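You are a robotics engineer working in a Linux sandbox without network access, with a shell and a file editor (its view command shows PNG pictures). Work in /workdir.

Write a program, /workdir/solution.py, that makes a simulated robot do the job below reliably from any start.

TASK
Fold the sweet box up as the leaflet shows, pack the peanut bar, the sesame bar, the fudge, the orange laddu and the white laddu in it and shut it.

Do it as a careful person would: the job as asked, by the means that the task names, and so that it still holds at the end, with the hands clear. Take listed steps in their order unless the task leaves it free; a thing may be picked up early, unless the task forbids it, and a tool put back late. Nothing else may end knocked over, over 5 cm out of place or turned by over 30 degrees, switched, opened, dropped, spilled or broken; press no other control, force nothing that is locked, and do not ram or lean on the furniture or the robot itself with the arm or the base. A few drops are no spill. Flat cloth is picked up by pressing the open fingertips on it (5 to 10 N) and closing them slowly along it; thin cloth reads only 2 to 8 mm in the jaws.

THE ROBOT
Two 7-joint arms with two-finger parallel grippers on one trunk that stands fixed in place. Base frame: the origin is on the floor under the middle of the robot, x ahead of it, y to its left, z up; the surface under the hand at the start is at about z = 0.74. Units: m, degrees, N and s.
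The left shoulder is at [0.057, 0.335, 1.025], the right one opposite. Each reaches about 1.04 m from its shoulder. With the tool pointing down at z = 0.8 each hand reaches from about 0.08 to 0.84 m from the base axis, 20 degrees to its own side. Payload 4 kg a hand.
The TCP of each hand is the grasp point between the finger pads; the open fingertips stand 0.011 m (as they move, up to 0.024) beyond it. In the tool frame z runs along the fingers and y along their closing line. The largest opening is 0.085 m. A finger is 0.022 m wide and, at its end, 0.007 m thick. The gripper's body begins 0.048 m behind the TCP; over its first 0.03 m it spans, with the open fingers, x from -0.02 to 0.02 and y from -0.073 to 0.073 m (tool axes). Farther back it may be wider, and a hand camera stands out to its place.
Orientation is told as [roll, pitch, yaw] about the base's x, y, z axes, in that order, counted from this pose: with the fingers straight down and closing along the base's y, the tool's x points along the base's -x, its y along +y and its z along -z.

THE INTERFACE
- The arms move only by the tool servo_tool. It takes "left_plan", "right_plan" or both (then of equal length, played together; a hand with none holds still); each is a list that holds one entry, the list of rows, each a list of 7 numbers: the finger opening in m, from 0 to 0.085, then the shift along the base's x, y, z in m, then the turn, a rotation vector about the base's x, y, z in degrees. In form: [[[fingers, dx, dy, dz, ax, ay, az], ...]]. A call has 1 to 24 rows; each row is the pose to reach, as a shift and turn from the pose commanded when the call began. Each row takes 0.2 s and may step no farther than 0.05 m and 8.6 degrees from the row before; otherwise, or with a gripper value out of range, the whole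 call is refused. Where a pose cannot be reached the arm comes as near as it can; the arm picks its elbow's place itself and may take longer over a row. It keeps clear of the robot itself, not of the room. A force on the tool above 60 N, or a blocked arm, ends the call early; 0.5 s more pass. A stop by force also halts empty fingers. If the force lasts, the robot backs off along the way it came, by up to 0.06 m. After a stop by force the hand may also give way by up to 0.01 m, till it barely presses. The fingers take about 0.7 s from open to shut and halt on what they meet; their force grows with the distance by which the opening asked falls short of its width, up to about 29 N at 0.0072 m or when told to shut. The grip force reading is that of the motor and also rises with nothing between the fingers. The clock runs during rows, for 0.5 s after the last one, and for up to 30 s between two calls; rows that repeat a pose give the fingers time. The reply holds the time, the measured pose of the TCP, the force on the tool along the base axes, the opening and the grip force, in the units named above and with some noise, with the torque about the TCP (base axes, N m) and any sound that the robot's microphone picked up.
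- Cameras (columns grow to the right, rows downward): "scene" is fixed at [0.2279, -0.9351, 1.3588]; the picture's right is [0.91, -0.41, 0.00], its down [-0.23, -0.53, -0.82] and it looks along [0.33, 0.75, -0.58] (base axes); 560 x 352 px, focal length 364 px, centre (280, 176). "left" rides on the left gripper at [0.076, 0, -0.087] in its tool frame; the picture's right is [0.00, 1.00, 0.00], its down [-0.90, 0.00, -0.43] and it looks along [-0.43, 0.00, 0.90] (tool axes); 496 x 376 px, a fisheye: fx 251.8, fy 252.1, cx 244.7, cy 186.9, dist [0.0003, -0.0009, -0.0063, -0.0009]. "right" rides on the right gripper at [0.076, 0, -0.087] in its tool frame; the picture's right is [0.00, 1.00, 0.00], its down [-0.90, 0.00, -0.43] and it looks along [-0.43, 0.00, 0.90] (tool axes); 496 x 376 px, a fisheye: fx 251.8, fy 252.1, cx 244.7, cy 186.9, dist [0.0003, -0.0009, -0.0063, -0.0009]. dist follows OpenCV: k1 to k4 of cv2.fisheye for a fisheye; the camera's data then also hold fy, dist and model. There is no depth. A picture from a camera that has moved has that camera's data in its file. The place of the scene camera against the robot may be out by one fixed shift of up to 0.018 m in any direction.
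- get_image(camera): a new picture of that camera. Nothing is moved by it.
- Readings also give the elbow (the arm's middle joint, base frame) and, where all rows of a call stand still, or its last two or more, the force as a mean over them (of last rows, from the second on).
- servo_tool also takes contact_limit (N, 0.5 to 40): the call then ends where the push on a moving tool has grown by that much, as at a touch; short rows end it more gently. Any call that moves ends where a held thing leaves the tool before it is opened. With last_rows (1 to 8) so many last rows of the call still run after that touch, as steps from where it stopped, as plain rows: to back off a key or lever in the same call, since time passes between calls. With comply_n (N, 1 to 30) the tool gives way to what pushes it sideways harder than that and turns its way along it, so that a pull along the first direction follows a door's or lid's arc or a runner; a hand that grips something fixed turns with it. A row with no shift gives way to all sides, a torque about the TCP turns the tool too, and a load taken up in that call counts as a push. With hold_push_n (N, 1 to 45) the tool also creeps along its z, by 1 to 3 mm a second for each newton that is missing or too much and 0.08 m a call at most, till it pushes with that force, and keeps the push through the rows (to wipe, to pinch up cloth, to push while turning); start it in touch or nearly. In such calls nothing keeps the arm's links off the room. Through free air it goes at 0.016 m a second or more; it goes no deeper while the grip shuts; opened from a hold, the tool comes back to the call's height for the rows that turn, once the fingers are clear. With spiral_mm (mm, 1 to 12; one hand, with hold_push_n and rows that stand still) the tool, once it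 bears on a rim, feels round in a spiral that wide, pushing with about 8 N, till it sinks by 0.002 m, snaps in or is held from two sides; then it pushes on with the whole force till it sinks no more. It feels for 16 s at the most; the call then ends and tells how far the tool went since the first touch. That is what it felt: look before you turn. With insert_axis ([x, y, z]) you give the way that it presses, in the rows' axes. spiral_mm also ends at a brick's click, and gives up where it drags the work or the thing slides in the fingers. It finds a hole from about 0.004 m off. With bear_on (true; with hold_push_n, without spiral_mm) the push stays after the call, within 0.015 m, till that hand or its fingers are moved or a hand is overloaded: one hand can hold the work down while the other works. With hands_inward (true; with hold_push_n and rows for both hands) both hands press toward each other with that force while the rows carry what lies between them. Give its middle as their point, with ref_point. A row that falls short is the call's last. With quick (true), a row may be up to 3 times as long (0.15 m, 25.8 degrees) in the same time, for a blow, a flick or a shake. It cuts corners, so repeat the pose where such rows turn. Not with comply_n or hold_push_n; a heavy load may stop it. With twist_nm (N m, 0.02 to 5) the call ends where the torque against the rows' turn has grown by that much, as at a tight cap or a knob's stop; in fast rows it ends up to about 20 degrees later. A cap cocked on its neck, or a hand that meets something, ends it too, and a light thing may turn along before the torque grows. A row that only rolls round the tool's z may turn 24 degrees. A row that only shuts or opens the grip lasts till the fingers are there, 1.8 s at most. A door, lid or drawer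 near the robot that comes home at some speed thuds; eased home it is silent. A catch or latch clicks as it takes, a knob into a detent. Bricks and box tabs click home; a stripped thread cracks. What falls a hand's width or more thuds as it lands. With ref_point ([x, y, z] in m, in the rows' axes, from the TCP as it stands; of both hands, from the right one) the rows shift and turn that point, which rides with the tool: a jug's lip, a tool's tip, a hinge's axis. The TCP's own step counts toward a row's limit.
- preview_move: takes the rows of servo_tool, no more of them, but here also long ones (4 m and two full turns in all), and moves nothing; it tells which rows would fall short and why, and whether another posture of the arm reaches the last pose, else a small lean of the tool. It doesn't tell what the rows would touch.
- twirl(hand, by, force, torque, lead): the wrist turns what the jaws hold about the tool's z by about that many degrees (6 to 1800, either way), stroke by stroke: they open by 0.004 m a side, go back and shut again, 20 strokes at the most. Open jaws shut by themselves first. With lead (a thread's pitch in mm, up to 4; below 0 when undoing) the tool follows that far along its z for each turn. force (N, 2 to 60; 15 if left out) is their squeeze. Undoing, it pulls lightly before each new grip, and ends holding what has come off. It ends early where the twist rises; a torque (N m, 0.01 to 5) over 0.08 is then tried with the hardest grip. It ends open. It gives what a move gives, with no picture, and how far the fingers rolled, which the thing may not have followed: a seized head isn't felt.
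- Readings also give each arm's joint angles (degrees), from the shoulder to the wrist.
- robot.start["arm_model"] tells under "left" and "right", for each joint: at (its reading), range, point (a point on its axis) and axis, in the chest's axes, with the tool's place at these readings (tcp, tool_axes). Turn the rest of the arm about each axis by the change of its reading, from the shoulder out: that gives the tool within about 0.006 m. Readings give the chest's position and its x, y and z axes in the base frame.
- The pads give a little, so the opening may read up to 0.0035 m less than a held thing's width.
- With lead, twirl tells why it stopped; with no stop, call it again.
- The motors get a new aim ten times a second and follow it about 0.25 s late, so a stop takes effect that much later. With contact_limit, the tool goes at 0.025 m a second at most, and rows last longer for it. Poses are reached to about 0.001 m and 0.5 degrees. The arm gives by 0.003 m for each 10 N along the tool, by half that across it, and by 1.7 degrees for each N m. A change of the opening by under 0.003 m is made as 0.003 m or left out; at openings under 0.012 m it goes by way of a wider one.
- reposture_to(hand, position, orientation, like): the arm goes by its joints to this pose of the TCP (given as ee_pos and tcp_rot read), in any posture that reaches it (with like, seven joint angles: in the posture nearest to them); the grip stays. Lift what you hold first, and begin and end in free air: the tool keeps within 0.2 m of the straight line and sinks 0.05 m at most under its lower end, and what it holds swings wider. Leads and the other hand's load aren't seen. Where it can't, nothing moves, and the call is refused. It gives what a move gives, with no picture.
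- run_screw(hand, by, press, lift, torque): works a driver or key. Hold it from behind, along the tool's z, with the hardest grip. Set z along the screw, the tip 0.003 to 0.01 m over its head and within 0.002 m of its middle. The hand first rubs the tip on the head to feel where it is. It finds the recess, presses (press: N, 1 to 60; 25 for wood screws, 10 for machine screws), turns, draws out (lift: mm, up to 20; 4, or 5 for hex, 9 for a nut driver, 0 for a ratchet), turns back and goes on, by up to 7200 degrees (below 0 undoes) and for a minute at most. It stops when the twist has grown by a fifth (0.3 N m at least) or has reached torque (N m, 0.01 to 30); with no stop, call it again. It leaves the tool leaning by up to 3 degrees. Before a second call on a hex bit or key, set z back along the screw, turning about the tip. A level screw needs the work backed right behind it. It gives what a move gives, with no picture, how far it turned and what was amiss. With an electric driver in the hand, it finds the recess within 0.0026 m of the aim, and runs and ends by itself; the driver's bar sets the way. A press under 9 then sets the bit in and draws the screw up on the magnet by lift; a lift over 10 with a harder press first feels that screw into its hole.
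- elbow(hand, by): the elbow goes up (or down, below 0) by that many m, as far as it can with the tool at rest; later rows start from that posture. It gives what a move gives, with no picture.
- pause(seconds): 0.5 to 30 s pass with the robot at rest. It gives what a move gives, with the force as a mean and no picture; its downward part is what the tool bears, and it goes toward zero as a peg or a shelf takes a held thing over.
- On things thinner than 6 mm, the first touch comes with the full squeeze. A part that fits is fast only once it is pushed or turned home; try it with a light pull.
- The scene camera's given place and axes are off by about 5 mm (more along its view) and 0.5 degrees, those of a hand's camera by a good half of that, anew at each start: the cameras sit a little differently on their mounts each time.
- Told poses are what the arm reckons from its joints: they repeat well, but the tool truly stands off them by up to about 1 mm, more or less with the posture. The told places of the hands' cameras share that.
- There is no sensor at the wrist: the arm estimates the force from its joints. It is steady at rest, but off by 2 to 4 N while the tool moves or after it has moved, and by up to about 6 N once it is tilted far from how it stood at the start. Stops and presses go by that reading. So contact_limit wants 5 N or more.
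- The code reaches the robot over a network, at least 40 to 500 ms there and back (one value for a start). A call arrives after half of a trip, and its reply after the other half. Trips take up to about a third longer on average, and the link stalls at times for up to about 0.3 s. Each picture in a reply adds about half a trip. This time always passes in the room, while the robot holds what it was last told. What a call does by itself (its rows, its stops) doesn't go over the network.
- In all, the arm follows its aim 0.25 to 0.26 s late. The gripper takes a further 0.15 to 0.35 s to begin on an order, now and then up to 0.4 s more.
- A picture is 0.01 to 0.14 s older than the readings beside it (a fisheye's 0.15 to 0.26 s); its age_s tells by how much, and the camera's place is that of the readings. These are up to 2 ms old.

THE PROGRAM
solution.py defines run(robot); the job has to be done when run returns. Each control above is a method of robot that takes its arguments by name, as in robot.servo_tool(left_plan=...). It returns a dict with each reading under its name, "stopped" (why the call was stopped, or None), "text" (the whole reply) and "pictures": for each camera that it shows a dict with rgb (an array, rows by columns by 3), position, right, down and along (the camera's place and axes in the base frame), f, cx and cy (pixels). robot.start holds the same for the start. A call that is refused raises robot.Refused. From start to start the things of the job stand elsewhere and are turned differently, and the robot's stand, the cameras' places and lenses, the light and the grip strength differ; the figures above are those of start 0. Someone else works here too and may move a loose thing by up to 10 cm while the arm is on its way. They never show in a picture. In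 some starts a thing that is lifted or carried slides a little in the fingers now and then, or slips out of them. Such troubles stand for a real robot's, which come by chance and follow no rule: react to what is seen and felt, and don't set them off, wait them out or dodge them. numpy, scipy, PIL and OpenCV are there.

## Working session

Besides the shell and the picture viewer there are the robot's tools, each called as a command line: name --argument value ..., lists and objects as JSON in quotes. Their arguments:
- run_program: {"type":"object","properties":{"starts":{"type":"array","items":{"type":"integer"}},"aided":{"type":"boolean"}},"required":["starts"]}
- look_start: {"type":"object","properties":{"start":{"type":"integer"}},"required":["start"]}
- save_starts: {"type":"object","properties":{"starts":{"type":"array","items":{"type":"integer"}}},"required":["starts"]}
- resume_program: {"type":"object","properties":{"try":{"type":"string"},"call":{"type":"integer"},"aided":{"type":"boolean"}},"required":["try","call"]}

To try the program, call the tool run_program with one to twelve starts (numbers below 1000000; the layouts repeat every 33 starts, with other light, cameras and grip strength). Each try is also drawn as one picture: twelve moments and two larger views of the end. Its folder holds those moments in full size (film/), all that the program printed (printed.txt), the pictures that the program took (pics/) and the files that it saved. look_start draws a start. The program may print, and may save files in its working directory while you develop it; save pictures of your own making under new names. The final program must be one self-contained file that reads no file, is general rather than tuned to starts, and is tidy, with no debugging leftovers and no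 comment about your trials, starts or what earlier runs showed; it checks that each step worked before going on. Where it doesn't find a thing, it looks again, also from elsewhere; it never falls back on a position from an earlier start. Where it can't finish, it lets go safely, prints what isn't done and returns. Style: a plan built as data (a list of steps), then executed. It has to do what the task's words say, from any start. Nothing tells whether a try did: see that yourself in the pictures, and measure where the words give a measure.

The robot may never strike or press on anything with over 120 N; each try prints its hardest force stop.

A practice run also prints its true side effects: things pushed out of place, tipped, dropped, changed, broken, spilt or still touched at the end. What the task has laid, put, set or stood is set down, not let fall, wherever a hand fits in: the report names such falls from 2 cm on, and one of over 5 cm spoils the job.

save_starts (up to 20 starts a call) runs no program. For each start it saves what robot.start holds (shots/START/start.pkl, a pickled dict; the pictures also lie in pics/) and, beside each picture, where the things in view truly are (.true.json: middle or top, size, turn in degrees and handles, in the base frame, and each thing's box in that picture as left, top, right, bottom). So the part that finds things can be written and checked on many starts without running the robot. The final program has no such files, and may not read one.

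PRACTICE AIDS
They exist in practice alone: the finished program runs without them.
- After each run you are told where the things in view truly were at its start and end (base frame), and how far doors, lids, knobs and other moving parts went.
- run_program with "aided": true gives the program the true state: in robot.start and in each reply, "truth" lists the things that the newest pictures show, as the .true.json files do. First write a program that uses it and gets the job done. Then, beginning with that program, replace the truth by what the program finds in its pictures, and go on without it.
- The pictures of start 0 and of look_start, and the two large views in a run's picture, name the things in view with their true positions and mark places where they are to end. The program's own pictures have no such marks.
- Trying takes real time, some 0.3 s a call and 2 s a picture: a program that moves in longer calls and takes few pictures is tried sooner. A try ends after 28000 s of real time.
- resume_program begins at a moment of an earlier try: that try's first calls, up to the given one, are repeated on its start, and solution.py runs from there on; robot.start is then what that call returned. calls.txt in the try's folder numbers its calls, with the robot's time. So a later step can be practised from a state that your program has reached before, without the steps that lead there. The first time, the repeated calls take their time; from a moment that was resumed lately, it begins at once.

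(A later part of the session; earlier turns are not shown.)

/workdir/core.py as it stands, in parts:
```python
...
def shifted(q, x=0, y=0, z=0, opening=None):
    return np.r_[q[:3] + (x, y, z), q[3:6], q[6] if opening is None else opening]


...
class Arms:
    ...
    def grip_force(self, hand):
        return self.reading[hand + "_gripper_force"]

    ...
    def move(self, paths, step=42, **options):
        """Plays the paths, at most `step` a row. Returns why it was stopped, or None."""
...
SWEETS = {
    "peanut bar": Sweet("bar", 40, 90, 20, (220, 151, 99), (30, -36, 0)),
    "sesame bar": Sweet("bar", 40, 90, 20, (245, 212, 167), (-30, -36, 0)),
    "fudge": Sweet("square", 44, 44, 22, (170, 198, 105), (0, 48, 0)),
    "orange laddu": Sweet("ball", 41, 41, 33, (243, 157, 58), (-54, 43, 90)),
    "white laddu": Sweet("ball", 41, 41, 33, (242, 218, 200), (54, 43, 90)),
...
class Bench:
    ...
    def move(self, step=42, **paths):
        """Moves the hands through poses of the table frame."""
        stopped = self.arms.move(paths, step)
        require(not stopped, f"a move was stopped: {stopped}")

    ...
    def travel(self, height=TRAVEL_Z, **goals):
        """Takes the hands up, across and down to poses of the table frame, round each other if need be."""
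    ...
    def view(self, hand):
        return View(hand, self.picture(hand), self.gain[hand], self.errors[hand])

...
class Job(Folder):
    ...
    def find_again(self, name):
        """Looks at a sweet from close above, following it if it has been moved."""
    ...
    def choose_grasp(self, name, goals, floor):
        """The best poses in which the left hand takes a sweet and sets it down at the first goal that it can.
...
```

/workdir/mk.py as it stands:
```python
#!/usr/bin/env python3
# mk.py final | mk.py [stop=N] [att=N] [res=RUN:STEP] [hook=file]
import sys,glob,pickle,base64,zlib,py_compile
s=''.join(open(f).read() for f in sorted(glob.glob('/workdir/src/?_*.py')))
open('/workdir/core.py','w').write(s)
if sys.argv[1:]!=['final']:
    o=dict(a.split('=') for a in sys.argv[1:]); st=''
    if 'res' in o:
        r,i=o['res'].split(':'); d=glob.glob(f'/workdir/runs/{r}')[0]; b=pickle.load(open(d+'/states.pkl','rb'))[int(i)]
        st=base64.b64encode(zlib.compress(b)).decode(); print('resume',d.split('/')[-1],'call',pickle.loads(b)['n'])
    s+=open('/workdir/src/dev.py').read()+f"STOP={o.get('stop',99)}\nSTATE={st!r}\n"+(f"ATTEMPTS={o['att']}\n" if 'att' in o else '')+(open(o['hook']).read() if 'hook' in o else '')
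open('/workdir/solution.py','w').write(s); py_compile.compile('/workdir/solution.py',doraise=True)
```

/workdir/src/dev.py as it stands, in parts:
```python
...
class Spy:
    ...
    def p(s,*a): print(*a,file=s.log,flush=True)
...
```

```bash
cd /workdir && cat src/a_arms.py; sed -n 60,156p src/c_sweets.py; cat mt.py
```

```text
"""Folds the sweet box, packs the five sweets in it and shuts it.

Lengths are in mm and angles in degrees. The table frame is the robot's base
frame with z = 0 on the table top. The box frame has its origin under the
middle of the box's floor, y toward the front wall and the lid at -y.

A hand pose is (x, y, z, yaw, lean x, lean y, opening): the point between the
fingertips, the turn about the tool, and the way that the wrist leans.
"""
import itertools
import re
from collections import namedtuple
from contextlib import suppress

import cv2
import numpy as np
from scipy.optimize import least_squares
from scipy.spatial.transform import Rotation


class Trouble(Exception):
    """A step did not come off."""


def require(condition, complaint):
    if not condition:
        raise Trouble(complaint)


def sin(angle):
    return np.sin(np.radians(angle))


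def cos(angle):
    return np.cos(np.radians(angle))


def heading(angle):
    return np.array([cos(angle), sin(angle)])


def bearing(way):
    return np.degrees(np.arctan2(way[1], way[0]))


def wrap(angle, period=360):
    return (angle + period / 2) % period - period / 2


def turned(points, angle):
    return np.asarray(points, float) @ np.array([heading(angle), heading(angle + 90)])


def rotation(vector):
    return cv2.Rodrigues(np.radians(np.asarray(vector, float)))[0]


def sweep(first, last, step):
    return np.linspace(first, last, int(np.ceil(abs(last - first) / step)) + 1)


# ---------------------------------------------------------------- the arms

HANDS = ("left", "right")
TABLE_ORIGIN = np.array([0.0, 0.0, 740.0])
SHOULDER = {"left": np.array([60.0, 330.0, 285.0]), "right": np.array([60.0, -330.0, 285.0])}
UPPER_ARM, FOREARM, WRIST_TO_TCP = 421.0, 314.0, 310.0
WRIST_RANGE = (260.0, 718.0)
ELBOW_OUT = [-30, 36, -66, 84, 33, 80, 144]
TOOL_DOWN = np.diag([-1.0, 1.0, -1.0])
OPEN = 85.0
FINGER_HALF_WIDTH = 11.0
FINGER_THICKNESS = 6.5
ROW_SHIFT, ROW_TURN, ROWS_PER_CALL = 46.0, 8.3, 24
MOST_GIVE = 24.0


def pose(x, y, z, yaw=0, lean=(0, 0), opening=0):
    return np.array([x, y, z, yaw, *lean, opening], float)


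def shifted(q, x=0, y=0, z=0, opening=None):
    return np.r_[q[:3] + (x, y, z), q[3:6], q[6] if opening is None else opening]


def at_height(q, z):
    return shifted(q, z=z - q[2])


def tool_axes(q):
    return rotation((-q[5], q[4], 0)) @ rotation((0, 0, q[3])) @ TOOL_DOWN


def attitude(turn, about):
    """The yaw (near `about`) and the lean of a tool that is turned so from pointing down."""
    up = turn[:, 2]
    lean = up[:2] / max(np.hypot(*up[:2]), 1e-9) * np.degrees(np.arccos(min(up[2], 1)))
    level = rotation((lean[1], -lean[0], 0)) @ turn
    return about + wrap(bearing(level[:, 0]) - about), lean


def tip_length(opening):
    """How far the fingertips stand beyond the TCP; they swing on links."""
    return np.sqrt(57.5 ** 2 - (opening / 2 - 5.7) ** 2) - 33


def tcp_of(q):
    return q[:3] - tool_axes(q)[:, 2] * tip_length(q[6])


def wrist_of(hand, q):
    """The way from the shoulder to the wrist."""
    return tcp_of(q) - WRIST_TO_TCP * tool_axes(q)[:, 2] - SHOULDER[hand]


def stretch(hand, q):
    return np.linalg.norm(wrist_of(hand, q))


def corner(side, other_side, opposite):
    """The angle between two sides of a triangle."""
    cosine = (side ** 2 + other_side ** 2 - opposite ** 2) / (2 * side * other_side)
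    return np.degrees(np.arccos(np.clip(cosine, -1, 1)))


def wrist_bend(hand, q):
    """The least angle between forearm and tool, wherever the elbow is. A straight wrist may spin round."""
    span = stretch(hand, q)
    return np.degrees(np.arccos(tool_axes(q)[:, 2] @ wrist_of(hand, q) / span)) - corner(FOREARM, span, UPPER_ARM)


def shoulder_bend(hand, q):
    """The least angle of the upper arm from upright, wherever the elbow is. An upright one may spin round."""
    span = stretch(hand, q)
    return np.degrees(np.arccos(wrist_of(hand, q)[2] / span)) - corner(UPPER_ARM, span, FOREARM)


def first_in_reach(hand, poses):
    """The first of the poses that the hand reaches with ease, or else the last."""
    return next((q for q in poses if stretch(hand, q) < WRIST_RANGE[1] - 10), poses[-1])


def at_arms_length(x, distance):
    """The y at which a point at this x lies so far to the right of the left shoulder."""
    return SHOULDER["left"][1] - np.sqrt(distance ** 2 - (x - SHOULDER["left"][0]) ** 2)


def can_lift(hand, q):
    """Whether the hand reaches a pose and above it, with the last joint well within its range."""
    return (all(WRIST_RANGE[0] < stretch(hand, shifted(q, z=z)) < WRIST_RANGE[1] for z in (0, 70))
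            and abs(abs(q[3] - bearing(q[:3] - SHOULDER[hand])) - 155) < 147)


def hand_balls(q):
    """Balls that cover the fingers, the camera and the wrist: their centres and radii."""
    half = q[6] / 2
    balls = [(0, 0, *ball) for ball in ((100, 38), (140, 45), (190, 47), (240, 47), (290, 50), (335, 60))]
    for x, y, back, radius in ((0, half + 3, 8, 12), (0, half + 3, 28, 12), (0, half + 16, 52, 16),
                               (0, 30 + 0.66 * half, 75, 18), (0, 45, 100, 20), (80, 25, 115, 28)):
        balls += [(x, y, back, radius), (x, -y, back, radius)]
    balls = np.array(balls)
    return balls[:, :3] * (1, 1, -1) @ tool_axes(q).T + q[:3], balls[:, 3]


def gap_between(left, right):
    (a, a_radii), (b, b_radii) = hand_balls(left), hand_balls(right)
    return np.min(np.linalg.norm(a[:, None] - b, axis=2) - a_radii[:, None] - b_radii)


class Arms:
    """Moves the hands through poses of the table frame."""

    def __init__(self, robot):
        self.robot = robot
        self.reading = robot.start
        self.aim = {hand: self.measured(hand) for hand in HANDS}
        self.clicks = 0

    def get_ready(self):
        """Brings both arms into a posture that leaves their joints room for the whole job."""
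        for hand, y in zip(HANDS, (0.25, -0.25)):
            for position in ([0.5, y, 1.02], [0.58, y, 1.08], [0.48, 1.4 * y, 1.1]):
                with suppress(self.robot.Refused):
                    self.reading = self.robot.reposture_to(hand=hand, position=position, orientation=[0, 0, 0],
                                                           like=ELBOW_OUT)
                    break
            self.aim[hand] = self.measured(hand)

    def is_twisted(self):
        """Whether a shoulder, an elbow or a wrist has swung over to its other side."""
        strayed = np.abs(np.subtract([self.reading[hand + "_joint angles"] for hand in HANDS], ELBOW_OUT))
        return np.any(strayed[:, [1, 2, 4, 5]] > (66, 120, 120, 80))

    def measured(self, hand, opening=None):
        reading = self.reading
        if opening is None:
            opening = min(OPEN, 1000 * reading[hand + "_width"])
        turn = Rotation.from_euler("xyz", reading[hand + "_tcp_rot"], degrees=True).as_matrix()
        about = (reading[hand + "_joint angles"][6] - 135) * (1 if hand == "right" else -1)
        tcp = 1000 * np.array(reading[hand + "_ee_pos"]) - TABLE_ORIGIN
        return pose(*(tcp - turn[:, 2] * tip_length(opening)), *attitude(turn, about), opening)

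    def settle(self, hand):
        """Takes up, in free air, an error that a stop under load has left in the aim."""
        goal = self.aim[hand]
        for at_rest in (False, True):
            here = self.measured(hand, goal[6])
            if np.linalg.norm((here - goal)[:3]) > 2.2:
                self.aim[hand] = here if at_rest else goal
                self.move({hand: [goal] * 2})

    def force(self, hand):
        return np.array(self.reading[hand + "_contact_force"])

    def grip_force(self, hand):
        return self.reading[hand + "_gripper_force"]

    def rows(self, paths, step):
        """Cuts the paths, which are played side by side, into rows short enough."""
        rows = [{hand: self.aim[hand] for hand in paths}]
        for i in range(max(map(len, paths.values()))):
            legs = {hand: (rows[-1][hand], path[min(i, len(path) - 1)]) for hand, path in paths.items()}
            count = max(max(np.linalg.norm((b - a)[:3]) / step,
                            np.linalg.norm(tcp_of(b) - tcp_of(a)) / ROW_SHIFT,
                            (abs(b[3] - a[3]) + np.linalg.norm((b - a)[4:6])) / ROW_TURN)
                        for a, b in legs.values())
            count = max(1, int(np.ceil(count - 1e-6)))
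            rows += [{hand: a + (b - a) * (k + 1) / count for hand, (a, b) in legs.items()}
                     for k in range(count)]
        return rows[1:]

    def move(self, paths, step=42, **options):
        """Plays the paths, at most `step` a row. Returns why it was stopped, or None."""
        rows = self.rows(paths, step)
        while rows:
            batch, before = rows[:ROWS_PER_CALL], dict(self.aim)
            plans = {hand + "_plan": [[self.servo_row(hand, row[hand]) for row in batch]] for hand in batch[0]}
            self.reading = self.robot.servo_tool(**plans, **options)
            self.aim.update(batch[-1])
            text, stopped = self.reading["text"], self.reading["stopped"]
            self.clicks += sum(line.count("click") for line in text.splitlines() if "heard" in line)
            if not stopped and "out of reach" not in text:
                rows = rows[ROWS_PER_CALL:]
                continue
            for hand in HANDS if stopped else paths:
                self.aim[hand] = self.measured(hand, self.aim[hand][6])
            row = re.search(r"stopped in row (\d+)", text)
            if "left the tool" not in text:
                return str(stopped or "out of reach")
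            # Card that gives way between the fingers counts as a lost load too: go on, and let the cameras tell.
            rows = [{**before, **rest} for rest in rows[min(int(row[1]) if row else len(batch), len(rows) - 1):]]
        return None

    def servo_row(self, hand, q):
        start = self.aim[hand]
        turn = Rotation.from_matrix(tool_axes(q) @ tool_axes(start).T).as_rotvec(degrees=True)
        return np.r_[np.clip(q[6], 0, OPEN) / 1000, (tcp_of(q) - tcp_of(start)) / 1000, turn].tolist()


    if sweet.shape == "bar":
        parts.append((rectangle(sweet.width, 38), np.array(LABEL)))
    stack = [(z, outline, 0.75 * tint) for z in sweep(0, sweet.height, 2) for outline, tint in parts]
    if sweet.shape == "bar":
        parts += [(rectangle(sweet.width, 4) + (0, y), STRIPE) for y in (-17, 17)]
        parts.append((rectangle(33, 15), LETTERING))
    else:
        parts.append((circle(14), 0.75 * colour + 0.25 * np.array(LABEL)))
    return stack + [(sweet.height, outline, tint) for outline, tint in parts]


def likeness(top_view, cell, sweet, yaw, eye, ground):
    """How well each spot of a view from above matches the sweet as it looks from `eye`."""
    half = int((np.hypot(sweet.width, sweet.length) / 2 + 16) / cell)
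    paint = np.full((2 * half + 1, 2 * half + 1, 4), (*ground, 0), np.uint8)
    for z, outline, colour in layers(sweet):
        seen = eye[:2] + (turned(outline, yaw) - eye[:2]) * (eye[2] - SWEET_LEVEL) / (eye[2] - z)
        corners = np.int32(16 * (seen[:, ::-1] / cell + half))
        cv2.fillConvexPoly(paint, corners, (*map(float, colour), 1), shift=4)
    mask = cv2.dilate(paint[..., 3], disc(round(7 / cell))).astype(np.float32)
    mask /= mask.sum()
    pattern = cv2.GaussianBlur(paint[..., :3].astype(np.float32), (0, 0), BLUR / cell)
    pattern -= np.einsum("ij,ijk->k", mask, pattern)
    power = np.einsum("ij,ijk->", mask, pattern ** 2)
    shared = sum(cv2.filter2D(top_view[..., k], -1, pattern[..., k] * mask) for k in range(3))
    variance = cv2.filter2D((top_view ** 2).sum(2), -1, mask) - (cv2.filter2D(top_view, -1, mask) ** 2).sum(2)
    return shared / np.sqrt(power * np.maximum(variance, 0.35 * power))


def from_above(view, xs, ys, cell):
    """The view laid out flat, and the colour of the ground; wide stretches of plain card are given that colour."""
    pixels = view.project(grid(xs, ys, SWEET_LEVEL))
    flat, wood, card = sample(view.rgb, pixels), sample(view.wood, pixels) > 0.5, sample(view.card, pixels) > 0.5
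    ground = np.median(np.vstack([flat[wood if 2.5 * wood.sum() > card.sum() else card], WOOD]), axis=0).clip(0, 255)
    if card.any():
        hue = cv2.GaussianBlur(flat[..., 1] / (flat[..., 0] + 1), (0, 0), 1 / cell)
        plain = (card & (np.abs(hue - np.median(hue[card])) < 0.04)).astype(np.uint8)
        _, patches = cv2.connectedComponents(cv2.morphologyEx(plain, cv2.MORPH_OPEN, disc(round(3 / cell))))
        wide = (patches > 0) & (np.bincount(patches.ravel())[patches] * cell ** 2 > 2000)
        flat[cv2.dilate(wide.astype(np.uint8), disc(round(2 / cell))) > 0] = ground
    return cv2.GaussianBlur(flat, (0, 0), BLUR / cell), ground


def best_matches(view, sweet, centre, radius, cell, yaws, eye, count=1):
    """The places within `radius` of `centre` that look most like the sweet, with their likeness."""
    steps = np.arange(-radius - 66, radius + 66 + cell, cell)
    xs, ys = centre[0] + steps, centre[1] + steps
    top_view, ground = from_above(view, xs, ys, cell)
    scores = np.array([likeness(top_view, cell, sweet, yaw, eye, ground) for yaw in yaws])
    inside = np.abs(steps) <= radius
    best, matches = scores.max(0) * np.outer(inside, inside), []
    for _ in range(count):
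        row, column = np.unravel_index(np.argmax(best), best.shape)
        yaw = yaws[np.argmax(scores[:, row, column])]
        matches.append((best[row, column], np.array([xs[row], ys[column], yaw])))
        best[np.hypot(xs[:, None] - xs[row], ys - ys[column]) < 30] = 0
    return matches


def tint_error(view, sweet, place):
    """How far the colour seen at both ends of a sweet's top is from its own."""
    ends = [(x, side * (sweet.length / 2 - inward)) for x in (-6, 0, 6) for side in (-1, 1) for inward in (6, 9, 12)]
    points = np.c_[placed(ends, place), np.full(len(ends), SWEET_LEVEL)]
    colour = np.median(sample(view.rgb, view.project(points)[None])[0], axis=0) + 1
    return np.linalg.norm(colour / colour.sum() - np.divide(sweet.colour, sum(sweet.colour)))


def sightings(view, name, centre, radius):
    """Likely places of one sweet in one picture, as (likeness, name, place)."""
    sweet = SWEETS[name]
    ball = sweet.shape == "ball"
    yaws = [0] if ball else np.arange(0, SYMMETRY[sweet.shape], 12)
    found = []
    for rough, place in best_matches(view, sweet, centre, radius, 3, yaws, np.array([0, 0, 1e4]), 3):
        if rough > 0.35:
            yaws = [0] if ball else place[2] + sweep(-12, 12, 2)
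            score, place = best_matches(view, sweet, place, 14, 1, yaws, view.at - (*place[:2], 0))[0]
            found.append((score - 2 * max(tint_error(view, sweet, place) - TINT_SPREAD, 0), name, place))
    return found


def sort_out(found):
    """Shares the places out among the sweets so that their likenesses add up to the most."""

    def apart(a, b):
        return np.linalg.norm((a[2] - b[2])[:2]) > 36

    choices = {name: [] for name in SWEETS}
    for seen in sorted(found, key=lambda seen: -seen[0]):
        if seen[0] > LEAST_LIKENESS and all(apart(seen, better) for better in choices[seen[1]]):
            choices[seen[1]].append(seen)
    sets = (list(filter(None, picks)) for picks in itertools.product(*(own[:3] + [None] for own in choices.values())))
    best = max((picks for picks in sets if all(itertools.starmap(apart, itertools.combinations(picks, 2)))),
               key=lambda picks: sum(seen[0] for seen in picks))
    return {name: place for _, name, place in best}


import pickle,cv2,sys,numpy as np
P=pickle.load(open(f'/workdir/runs/{sys.argv[1]}/out.pkl','rb'))['pics']
if len(sys.argv)>2: P=[p for p in P if str(p['n']) in sys.argv[2].split(',')]
ims=[]
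for p in P:
    im=cv2.resize(p['pic']['rgb'][:,:,::-1].copy(),(496,376)); cv2.putText(im,str(p['n']),(5,22),0,.7,(0,0,255),2); ims.append(im)
while len(ims)%3: ims.append(ims[0]*0)
cv2.imwrite('/workdir/tmp/m.png',np.vstack([np.hstack(ims[i:i+3]) for i in range(0,len(ims),3)]))
```

```bash
cd /workdir && python3 mt.py 079_start1010 332,338,339,345,348,354; ls runs/079_start1010; grep -n "" runs/079_start1010/calls.txt | sed -n 333,338p | cut -c1-300
```

```text
calls.txt
film
film.png
joints.txt
log.txt
out.pkl
pics
printed.txt
solution.py
states.pkl
333:333 542.5 s servo_tool
334:334 544.4 s servo_tool
335:335 549.1 s servo_tool
336:336 551.0 s servo_tool
337:337 553.8 s servo_tool
338:338 553.9 s get_image
```

View /workdir/tmp/m.png

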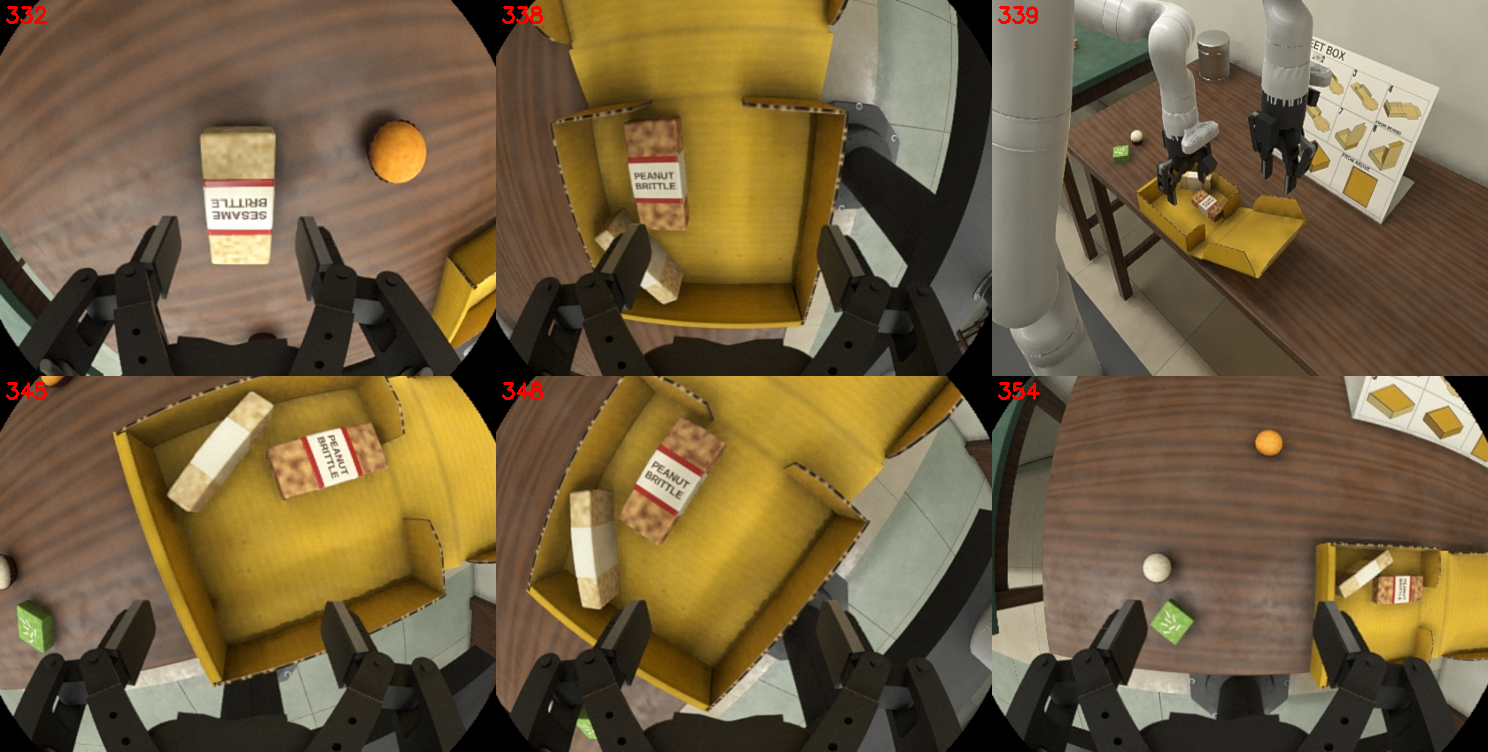

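```bash
cd /workdir; echo; cat runs/079_start1010/printed.txt | head; echo; for d in runs/07[4-9]*; do [ -f $d/log.txt ] && echo $d $(awk '/== .* pack the/{n=$5} /close_on/{for(i=1;i<=NF;i++) if($i~/^w[0-9]/) w=$i; else if($i~/^g[0-9]/) g=$i; c++} /carry:11/{printf "%s:%s/%s(%d) ", n,w,g,c; c=0}' $d/log.txt); done
```

```text
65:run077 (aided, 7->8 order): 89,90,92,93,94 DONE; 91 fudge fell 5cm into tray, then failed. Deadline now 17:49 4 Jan
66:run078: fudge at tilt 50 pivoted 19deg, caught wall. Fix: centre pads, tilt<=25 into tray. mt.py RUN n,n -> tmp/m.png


runs/074_start56 :w43.5/g2(1) :w40.0/g1(1) peanut:w40.3/g4(1) peanut:w39.7/g1(2) sesame:w39.7/g1(1) fudge:w43.5/g1(2) orange:w39.7/g2(5) white:w40.3/g2(2)
runs/074_start57 peanut:w39.4/g2(1) peanut:w39.4/g2(0) sesame:w39.8/g1(1) fudge:w43.3/g2(1) orange:w40.6/g2(2) white:w40.2/g2(1)
runs/074_start66 :w40.4/g2(1) peanut:w40.0/g2(1) sesame:w39.6/g1(2) fudge:w43.6/g2(1) orange:w40.4/g2(1) white:w40.8/g3(1)
runs/074_start67 :w39.6/g2(1) peanut:w39.6/g1(1) sesame:w39.6/g2(1) fudge:w43.6/g1(1) orange:w40.4/g2(1) white:w40.8/g4(1)
runs/074_start69 :w40.8/g2(1) peanut:w39.6/g2(1) sesame:w40.0/g2(1) fudge:w43.6/g2(1) fudge:w43.6/g2(0) orange:w40.0/g2(1) white:w40.8/g3(1)
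runs/074_start70 peanut:w39.8/g2(1) peanut:w39.8/g2(0) sesame:w39.4/g3(1) fudge:w43.7/g1(1) orange:w40.6/g2(1) white:w40.6/g2(1)
runs/074_start71 :w39.7/g2(1) :w43.5/g1(1) peanut:w40.0/g2(1) sesame:w39.7/g1(1) fudge:w43.5/g1(1) orange:w40.3/g2(1) white:w40.0/g2(1)
runs/074_start72 :w44.0/g1(1) :w39.9/g1(1) peanut:w39.9/g4(1) peanut:w39.6/g1(1) sesame:w44.9/g0(11) fudge:w43.5/g1(2) orange:w39.9/g1(1) white:w40.5/g2(1)
runs/074_start73 :w43.3/g3(1) :w40.2/g1(3) peanut:w39.8/g1(1) sesame:w39.8/g1(1) sesame:w39.8/g1(0) fudge:w44.1/g1(2) orange:w40.6/g2(1) white:w41.0/g1(1)
runs/074_start74 :w43.3/g1(2) :w40.3/g2(1) peanut:w39.6/g2(1) sesame:w39.6/g1(1) sesame:w39.6/g1(0) fudge:w43.3/g2(3) orange:w40.3/g1(2) white:w40.3/g2(1)
runs/074_start75 peanut:w39.6/g2(3) sesame:w39.6/g2(1) sesame:w39.6/g2(0) fudge:w43.7/g1(1) orange:w40.5/g2(1) white:w40.0/g2(1)
runs/074_start76 :w39.2/g2(1) peanut:w39.6/g1(1) sesame:w39.2/g2(3) fudge:w43.2/g1(1) orange:w40.0/g1(2) white:w40.4/g2(1)
runs/076_start66
runs/077_start89 :w43.5/g1(2) :w40.0/g2(1) peanut:w40.0/g4(1) peanut:w40.0/g4(0) peanut:w39.6/g2(2) sesame:w39.6/g1(2) fudge:w44.0/g1(2) orange:w40.0/g1(1) white:w40.5/g2(1)
runs/077_start90 peanut:w39.2/g2(3) peanut:w39.2/g2(0) sesame:w39.7/g1(1) fudge:w43.5/g2(1) orange:w40.3/g2(1) white:w40.0/g2(1)
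runs/077_start91 peanut:w40.5/g5(1) peanut:w39.6/g1(1) sesame:w40.5/g4(1) sesame:w39.6/g1(1) fudge:w43.5/g1(2) fudge:w43.5/g1(0)
runs/077_start92 peanut:w40.4/g7(1) peanut:w39.6/g2(1) sesame:w39.6/g2(2) sesame:w39.6/g2(0) fudge:w43.2/g2(1) orange:w40.4/g1(1) white:w40.0/g2(2)
runs/077_start93 peanut:w39.5/g2(3) sesame:w40.3/g4(1) sesame:w39.9/g2(1) fudge:w44.1/g1(4) orange:w40.3/g2(1) white:w40.3/g1(1) white:w40.3/g2(1)
runs/077_start94 peanut:w39.6/g2(1) sesame:w44.9/g0(2) sesame:w39.6/g2(1) fudge:w43.6/g1(1) orange:w40.5/g2(1) white:w40.7/g2(1)
runs/078_start91
runs/079_start1001 peanut:w39.6/g1(2) peanut:w40.1/g1(1) sesame:w39.1/g2(3) fudge:w44.9/g0(10) orange:w39.6/g2(2) white:w40.8/g2(1)
runs/079_start1006 :w40.0/g1(1) peanut:w39.5/g2(1) peanut:w39.5/g1(1) sesame:w39.5/g1(2) fudge:w43.2/g1(2) orange:w40.3/g2(1) white:w40.3/g1(1)
runs/079_start1010 :w39.7/g2(1) :w40.8/g2(1) peanut:w39.2/g2(4) sesame:w39.7/g1(4) sesame:w40.0/g1(1)
runs/079_start1015 peanut:w40.0/g5(1) peanut:w39.6/g1(1) sesame:w40.0/g4(1) sesame:w39.6/g2(2) fudge:w43.2/g2(3) fudge:w43.6/g1(1) orange:w40.4/g1(1) white:w40.0/g2(2)
runs/079_start1017 peanut:w39.6/g2(1) sesame:w40.4/g5(1) sesame:w39.6/g2(1) fudge:w43.2/g1(4) orange:w40.4/g2(2) white:w40.8/g2(1)
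runs/079_start1018 peanut:w39.3/g2(3) sesame:w39.7/g1(2) sesame:w39.7/g1(1) fudge:w43.7/g1(3) orange:w40.3/g2(1) white:w40.7/g1(1)
runs/079_start993 :w40.3/g2(2) peanut:w39.6/g1(2) sesame:w39.9/g2(1) fudge:w43.6/g1(1) fudge:w43.6/g1(3) orange:w39.6/g3(5) white:w40.3/g1(2)
runs/079_start998 :w42.9/g4(1) :w39.9/g2(1) peanut:w39.6/g1(2) sesame:w39.6/g2(2) sesame:w39.6/g2(1) fudge:w43.6/g1(1) orange:w39.9/g2(1) white:w40.3/g2(1)
```

```bash
cd /workdir && cat > h6.py <<'E'
def HOOK(job,spy):
    for name in ("peanut bar","sesame bar","orange laddu"):
        job.find_again(name); g=job.choose_grasp(name,[job.sweets[name]],0); pick=g.pick
        job.travel(left=shifted(pick,z=36)); job.move(12,left=[pick])
        for d in (2.5,5,8,12):
            job.arms.move({'left':[pick]*3+[shifted(pick,opening=SWEETS[name].width-d)]*6}); spy.p('GRIP',name,d,job.arms.reading['left_width'],job.arms.grip_force('left'))
        job.move(left=[pick]*4+[shifted(pick,z=70)]); job.view('left')
E
./mk.py stop=2 hook=h6.py
```

```text
(no output)
```

run_program --starts '[993]' --aided true

```text
start 993: the program ran to its end; ended at 88 s after 50 calls; force stops 0; side effects: none; picture: runs/080_start993/film.png
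truly, at the start (base frame, m): sweet box middle [0.57, -0.239, 0.741], turned 172.0 degrees; peanut bar middle [0.498, 0.151, 0.75], turned -3.0 degrees; sweet box inside top [0.57, -0.241, 0.743], turned 172.0 degrees; sesame bar middle [0.698, 0.043, 0.75], turned 9.0 degrees; fudge middle [0.813, -0.026, 0.751], turned 92.0 degrees; orange laddu middle [0.601, 0.072, 0.756], turned 17.0 degrees; white laddu middle [0.5, 0.028, 0.756], turned 155.0 degrees; sweet box right side middle [0.454, -0.223, 0.741], turned to 0.0 degrees (shut 90.0, open 0.0); sweet box right front ear middle [0.472, -0.101, 0.741], turned to -0.0 degrees (shut 90.0, open 0.0); sweet box front wall middle [0.588, -0.118, 0.741], turned to -0.0 degrees (shut 90.0, open 0.0); sweet box right back ear middle [0.437, -0.343, 0.741], turned to 0.0 degrees (shut 90.0, open 0.0); sweet box wall top middle [0.592, -0.09, 0.741], turned to -0.0 degrees (shut 90.0, open 0.0); sweet box back wall middle [0.552, -0.36, 0.741], turned to -0.0 degrees (shut 90.0, open 0.0); sweet box inner wall middle [0.596, -0.062, 0.741], turned to 0.0 degrees (shut 90.0, open 0.0); sweet box left side middle [0.686, -0.256, 0.741], turned to 0.0 degrees (shut 90.0, open 0.0); sweet box left front ear middle [0.703, -0.135, 0.741], turned to -0.0 degrees (shut 90.0, open 0.0)
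truly, at the end (base frame, m): sweet box middle [0.57, -0.239, 0.741], turned 172.0 degrees; peanut bar middle [0.497, 0.151, 0.75], turned -2.0 degrees; sweet box inside top [0.57, -0.241, 0.743], turned 172.0 degrees; sesame bar middle [0.769, 0.058, 0.75], turned 14.0 degrees; fudge middle [0.813, -0.026, 0.751], turned 92.0 degrees; orange laddu middle [0.6, 0.072, 0.756], turned 17.0 degrees; white laddu middle [0.5, 0.028, 0.756], turned 155.0 degrees; sweet box inner wall middle [0.596, -0.062, 0.741], turned to 0.0 degrees (shut 90.0, open 0.0); sweet box wall top middle [0.592, -0.09, 0.741], turned to -0.0 degrees (shut 90.0, open 0.0); sweet box front wall middle [0.588, -0.118, 0.741], turned to -0.0 degrees (shut 90.0, open 0.0); sweet box right front ear middle [0.472, -0.101, 0.741], turned to -0.0 degrees (shut 90.0, open 0.0); sweet box right back ear middle [0.437, -0.343, 0.741], turned to 0.0 degrees (shut 90.0, open 0.0); sweet box right side middle [0.454, -0.223, 0.741], turned to 0.0 degrees (shut 90.0, open 0.0); sweet box left front ear middle [0.703, -0.135, 0.741], turned to -0.0 degrees (shut 90.0, open 0.0); sweet box back wall middle [0.552, -0.36, 0.741], turned to -0.0 degrees (shut 90.0, open 0.0); sweet box right lid wing middle [0.429, -0.464, 0.741], turned to 0.0 degrees (shut 90.0, open 0.0)
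truly, parts that move: sweet box right side turns from 90 (shut) to 0 (open) degrees: 0 at the start, 0 to 0 on the way, 0 at the end; sweet box right front ear turns from 90 (shut) to 0 (open) degrees: -0 at the start, -0 to -0 on the way, -0 at the end; sweet box front wall turns from 90 (shut) to 0 (open) degrees: -0 at the start, -0 to -0 on the way, -0 at the end; sweet box right back ear turns from 90 (shut) to 0 (open) degrees: 0 at the start, 0 to 0 on the way, 0 at the end; sweet box wall top turns from 90 (shut) to 0 (open) degrees: -0 at the start, -0 to -0 on the way, -0 at the end; sweet box back wall turns from 90 (shut) to 0 (open) degrees: -0 at the start, -0 to -0 on the way, -0 at the end; sweet box inner wall turns from 90 (shut) to 0 (open) degrees: 0 at the start, 0 to 0 on the way, 0 at the end; sweet box left side turns from 90 (shut) to 0 (open) degrees: 0 at the start, 0 to 0 on the way, 0 at the end
```

```bash
cd /workdir && grep -E "GRIP|!!|XX" runs/080*/log.txt | cut -c1-200
```

```text
!! reposture [-28.4, 34.1, -65.7, 85.0, 31.4, 80.7, 141.5] None
!! reposture [-28.3, 34.2, -65.6, 84.8, 31.3, 80.9, 141.6] None
GRIP peanut bar 2.5 0.0393 5.1
GRIP peanut bar 5 0.0383 9.7
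GRIP peanut bar 8 0.0376 16.5
GRIP peanut bar 12 0.0347 23.0
GRIP sesame bar 2.5 0.038 0.1
GRIP sesame bar 5 0.0347 0.1
GRIP sesame bar 8 0.032 0.2
GRIP sesame bar 12 0.0281 0.0
GRIP orange laddu 2.5 0.0399 2.4
GRIP orange laddu 5 0.0393 7.1
GRIP orange laddu 8 0.038 14.4
GRIP orange laddu 12 0.0373 26.6
```

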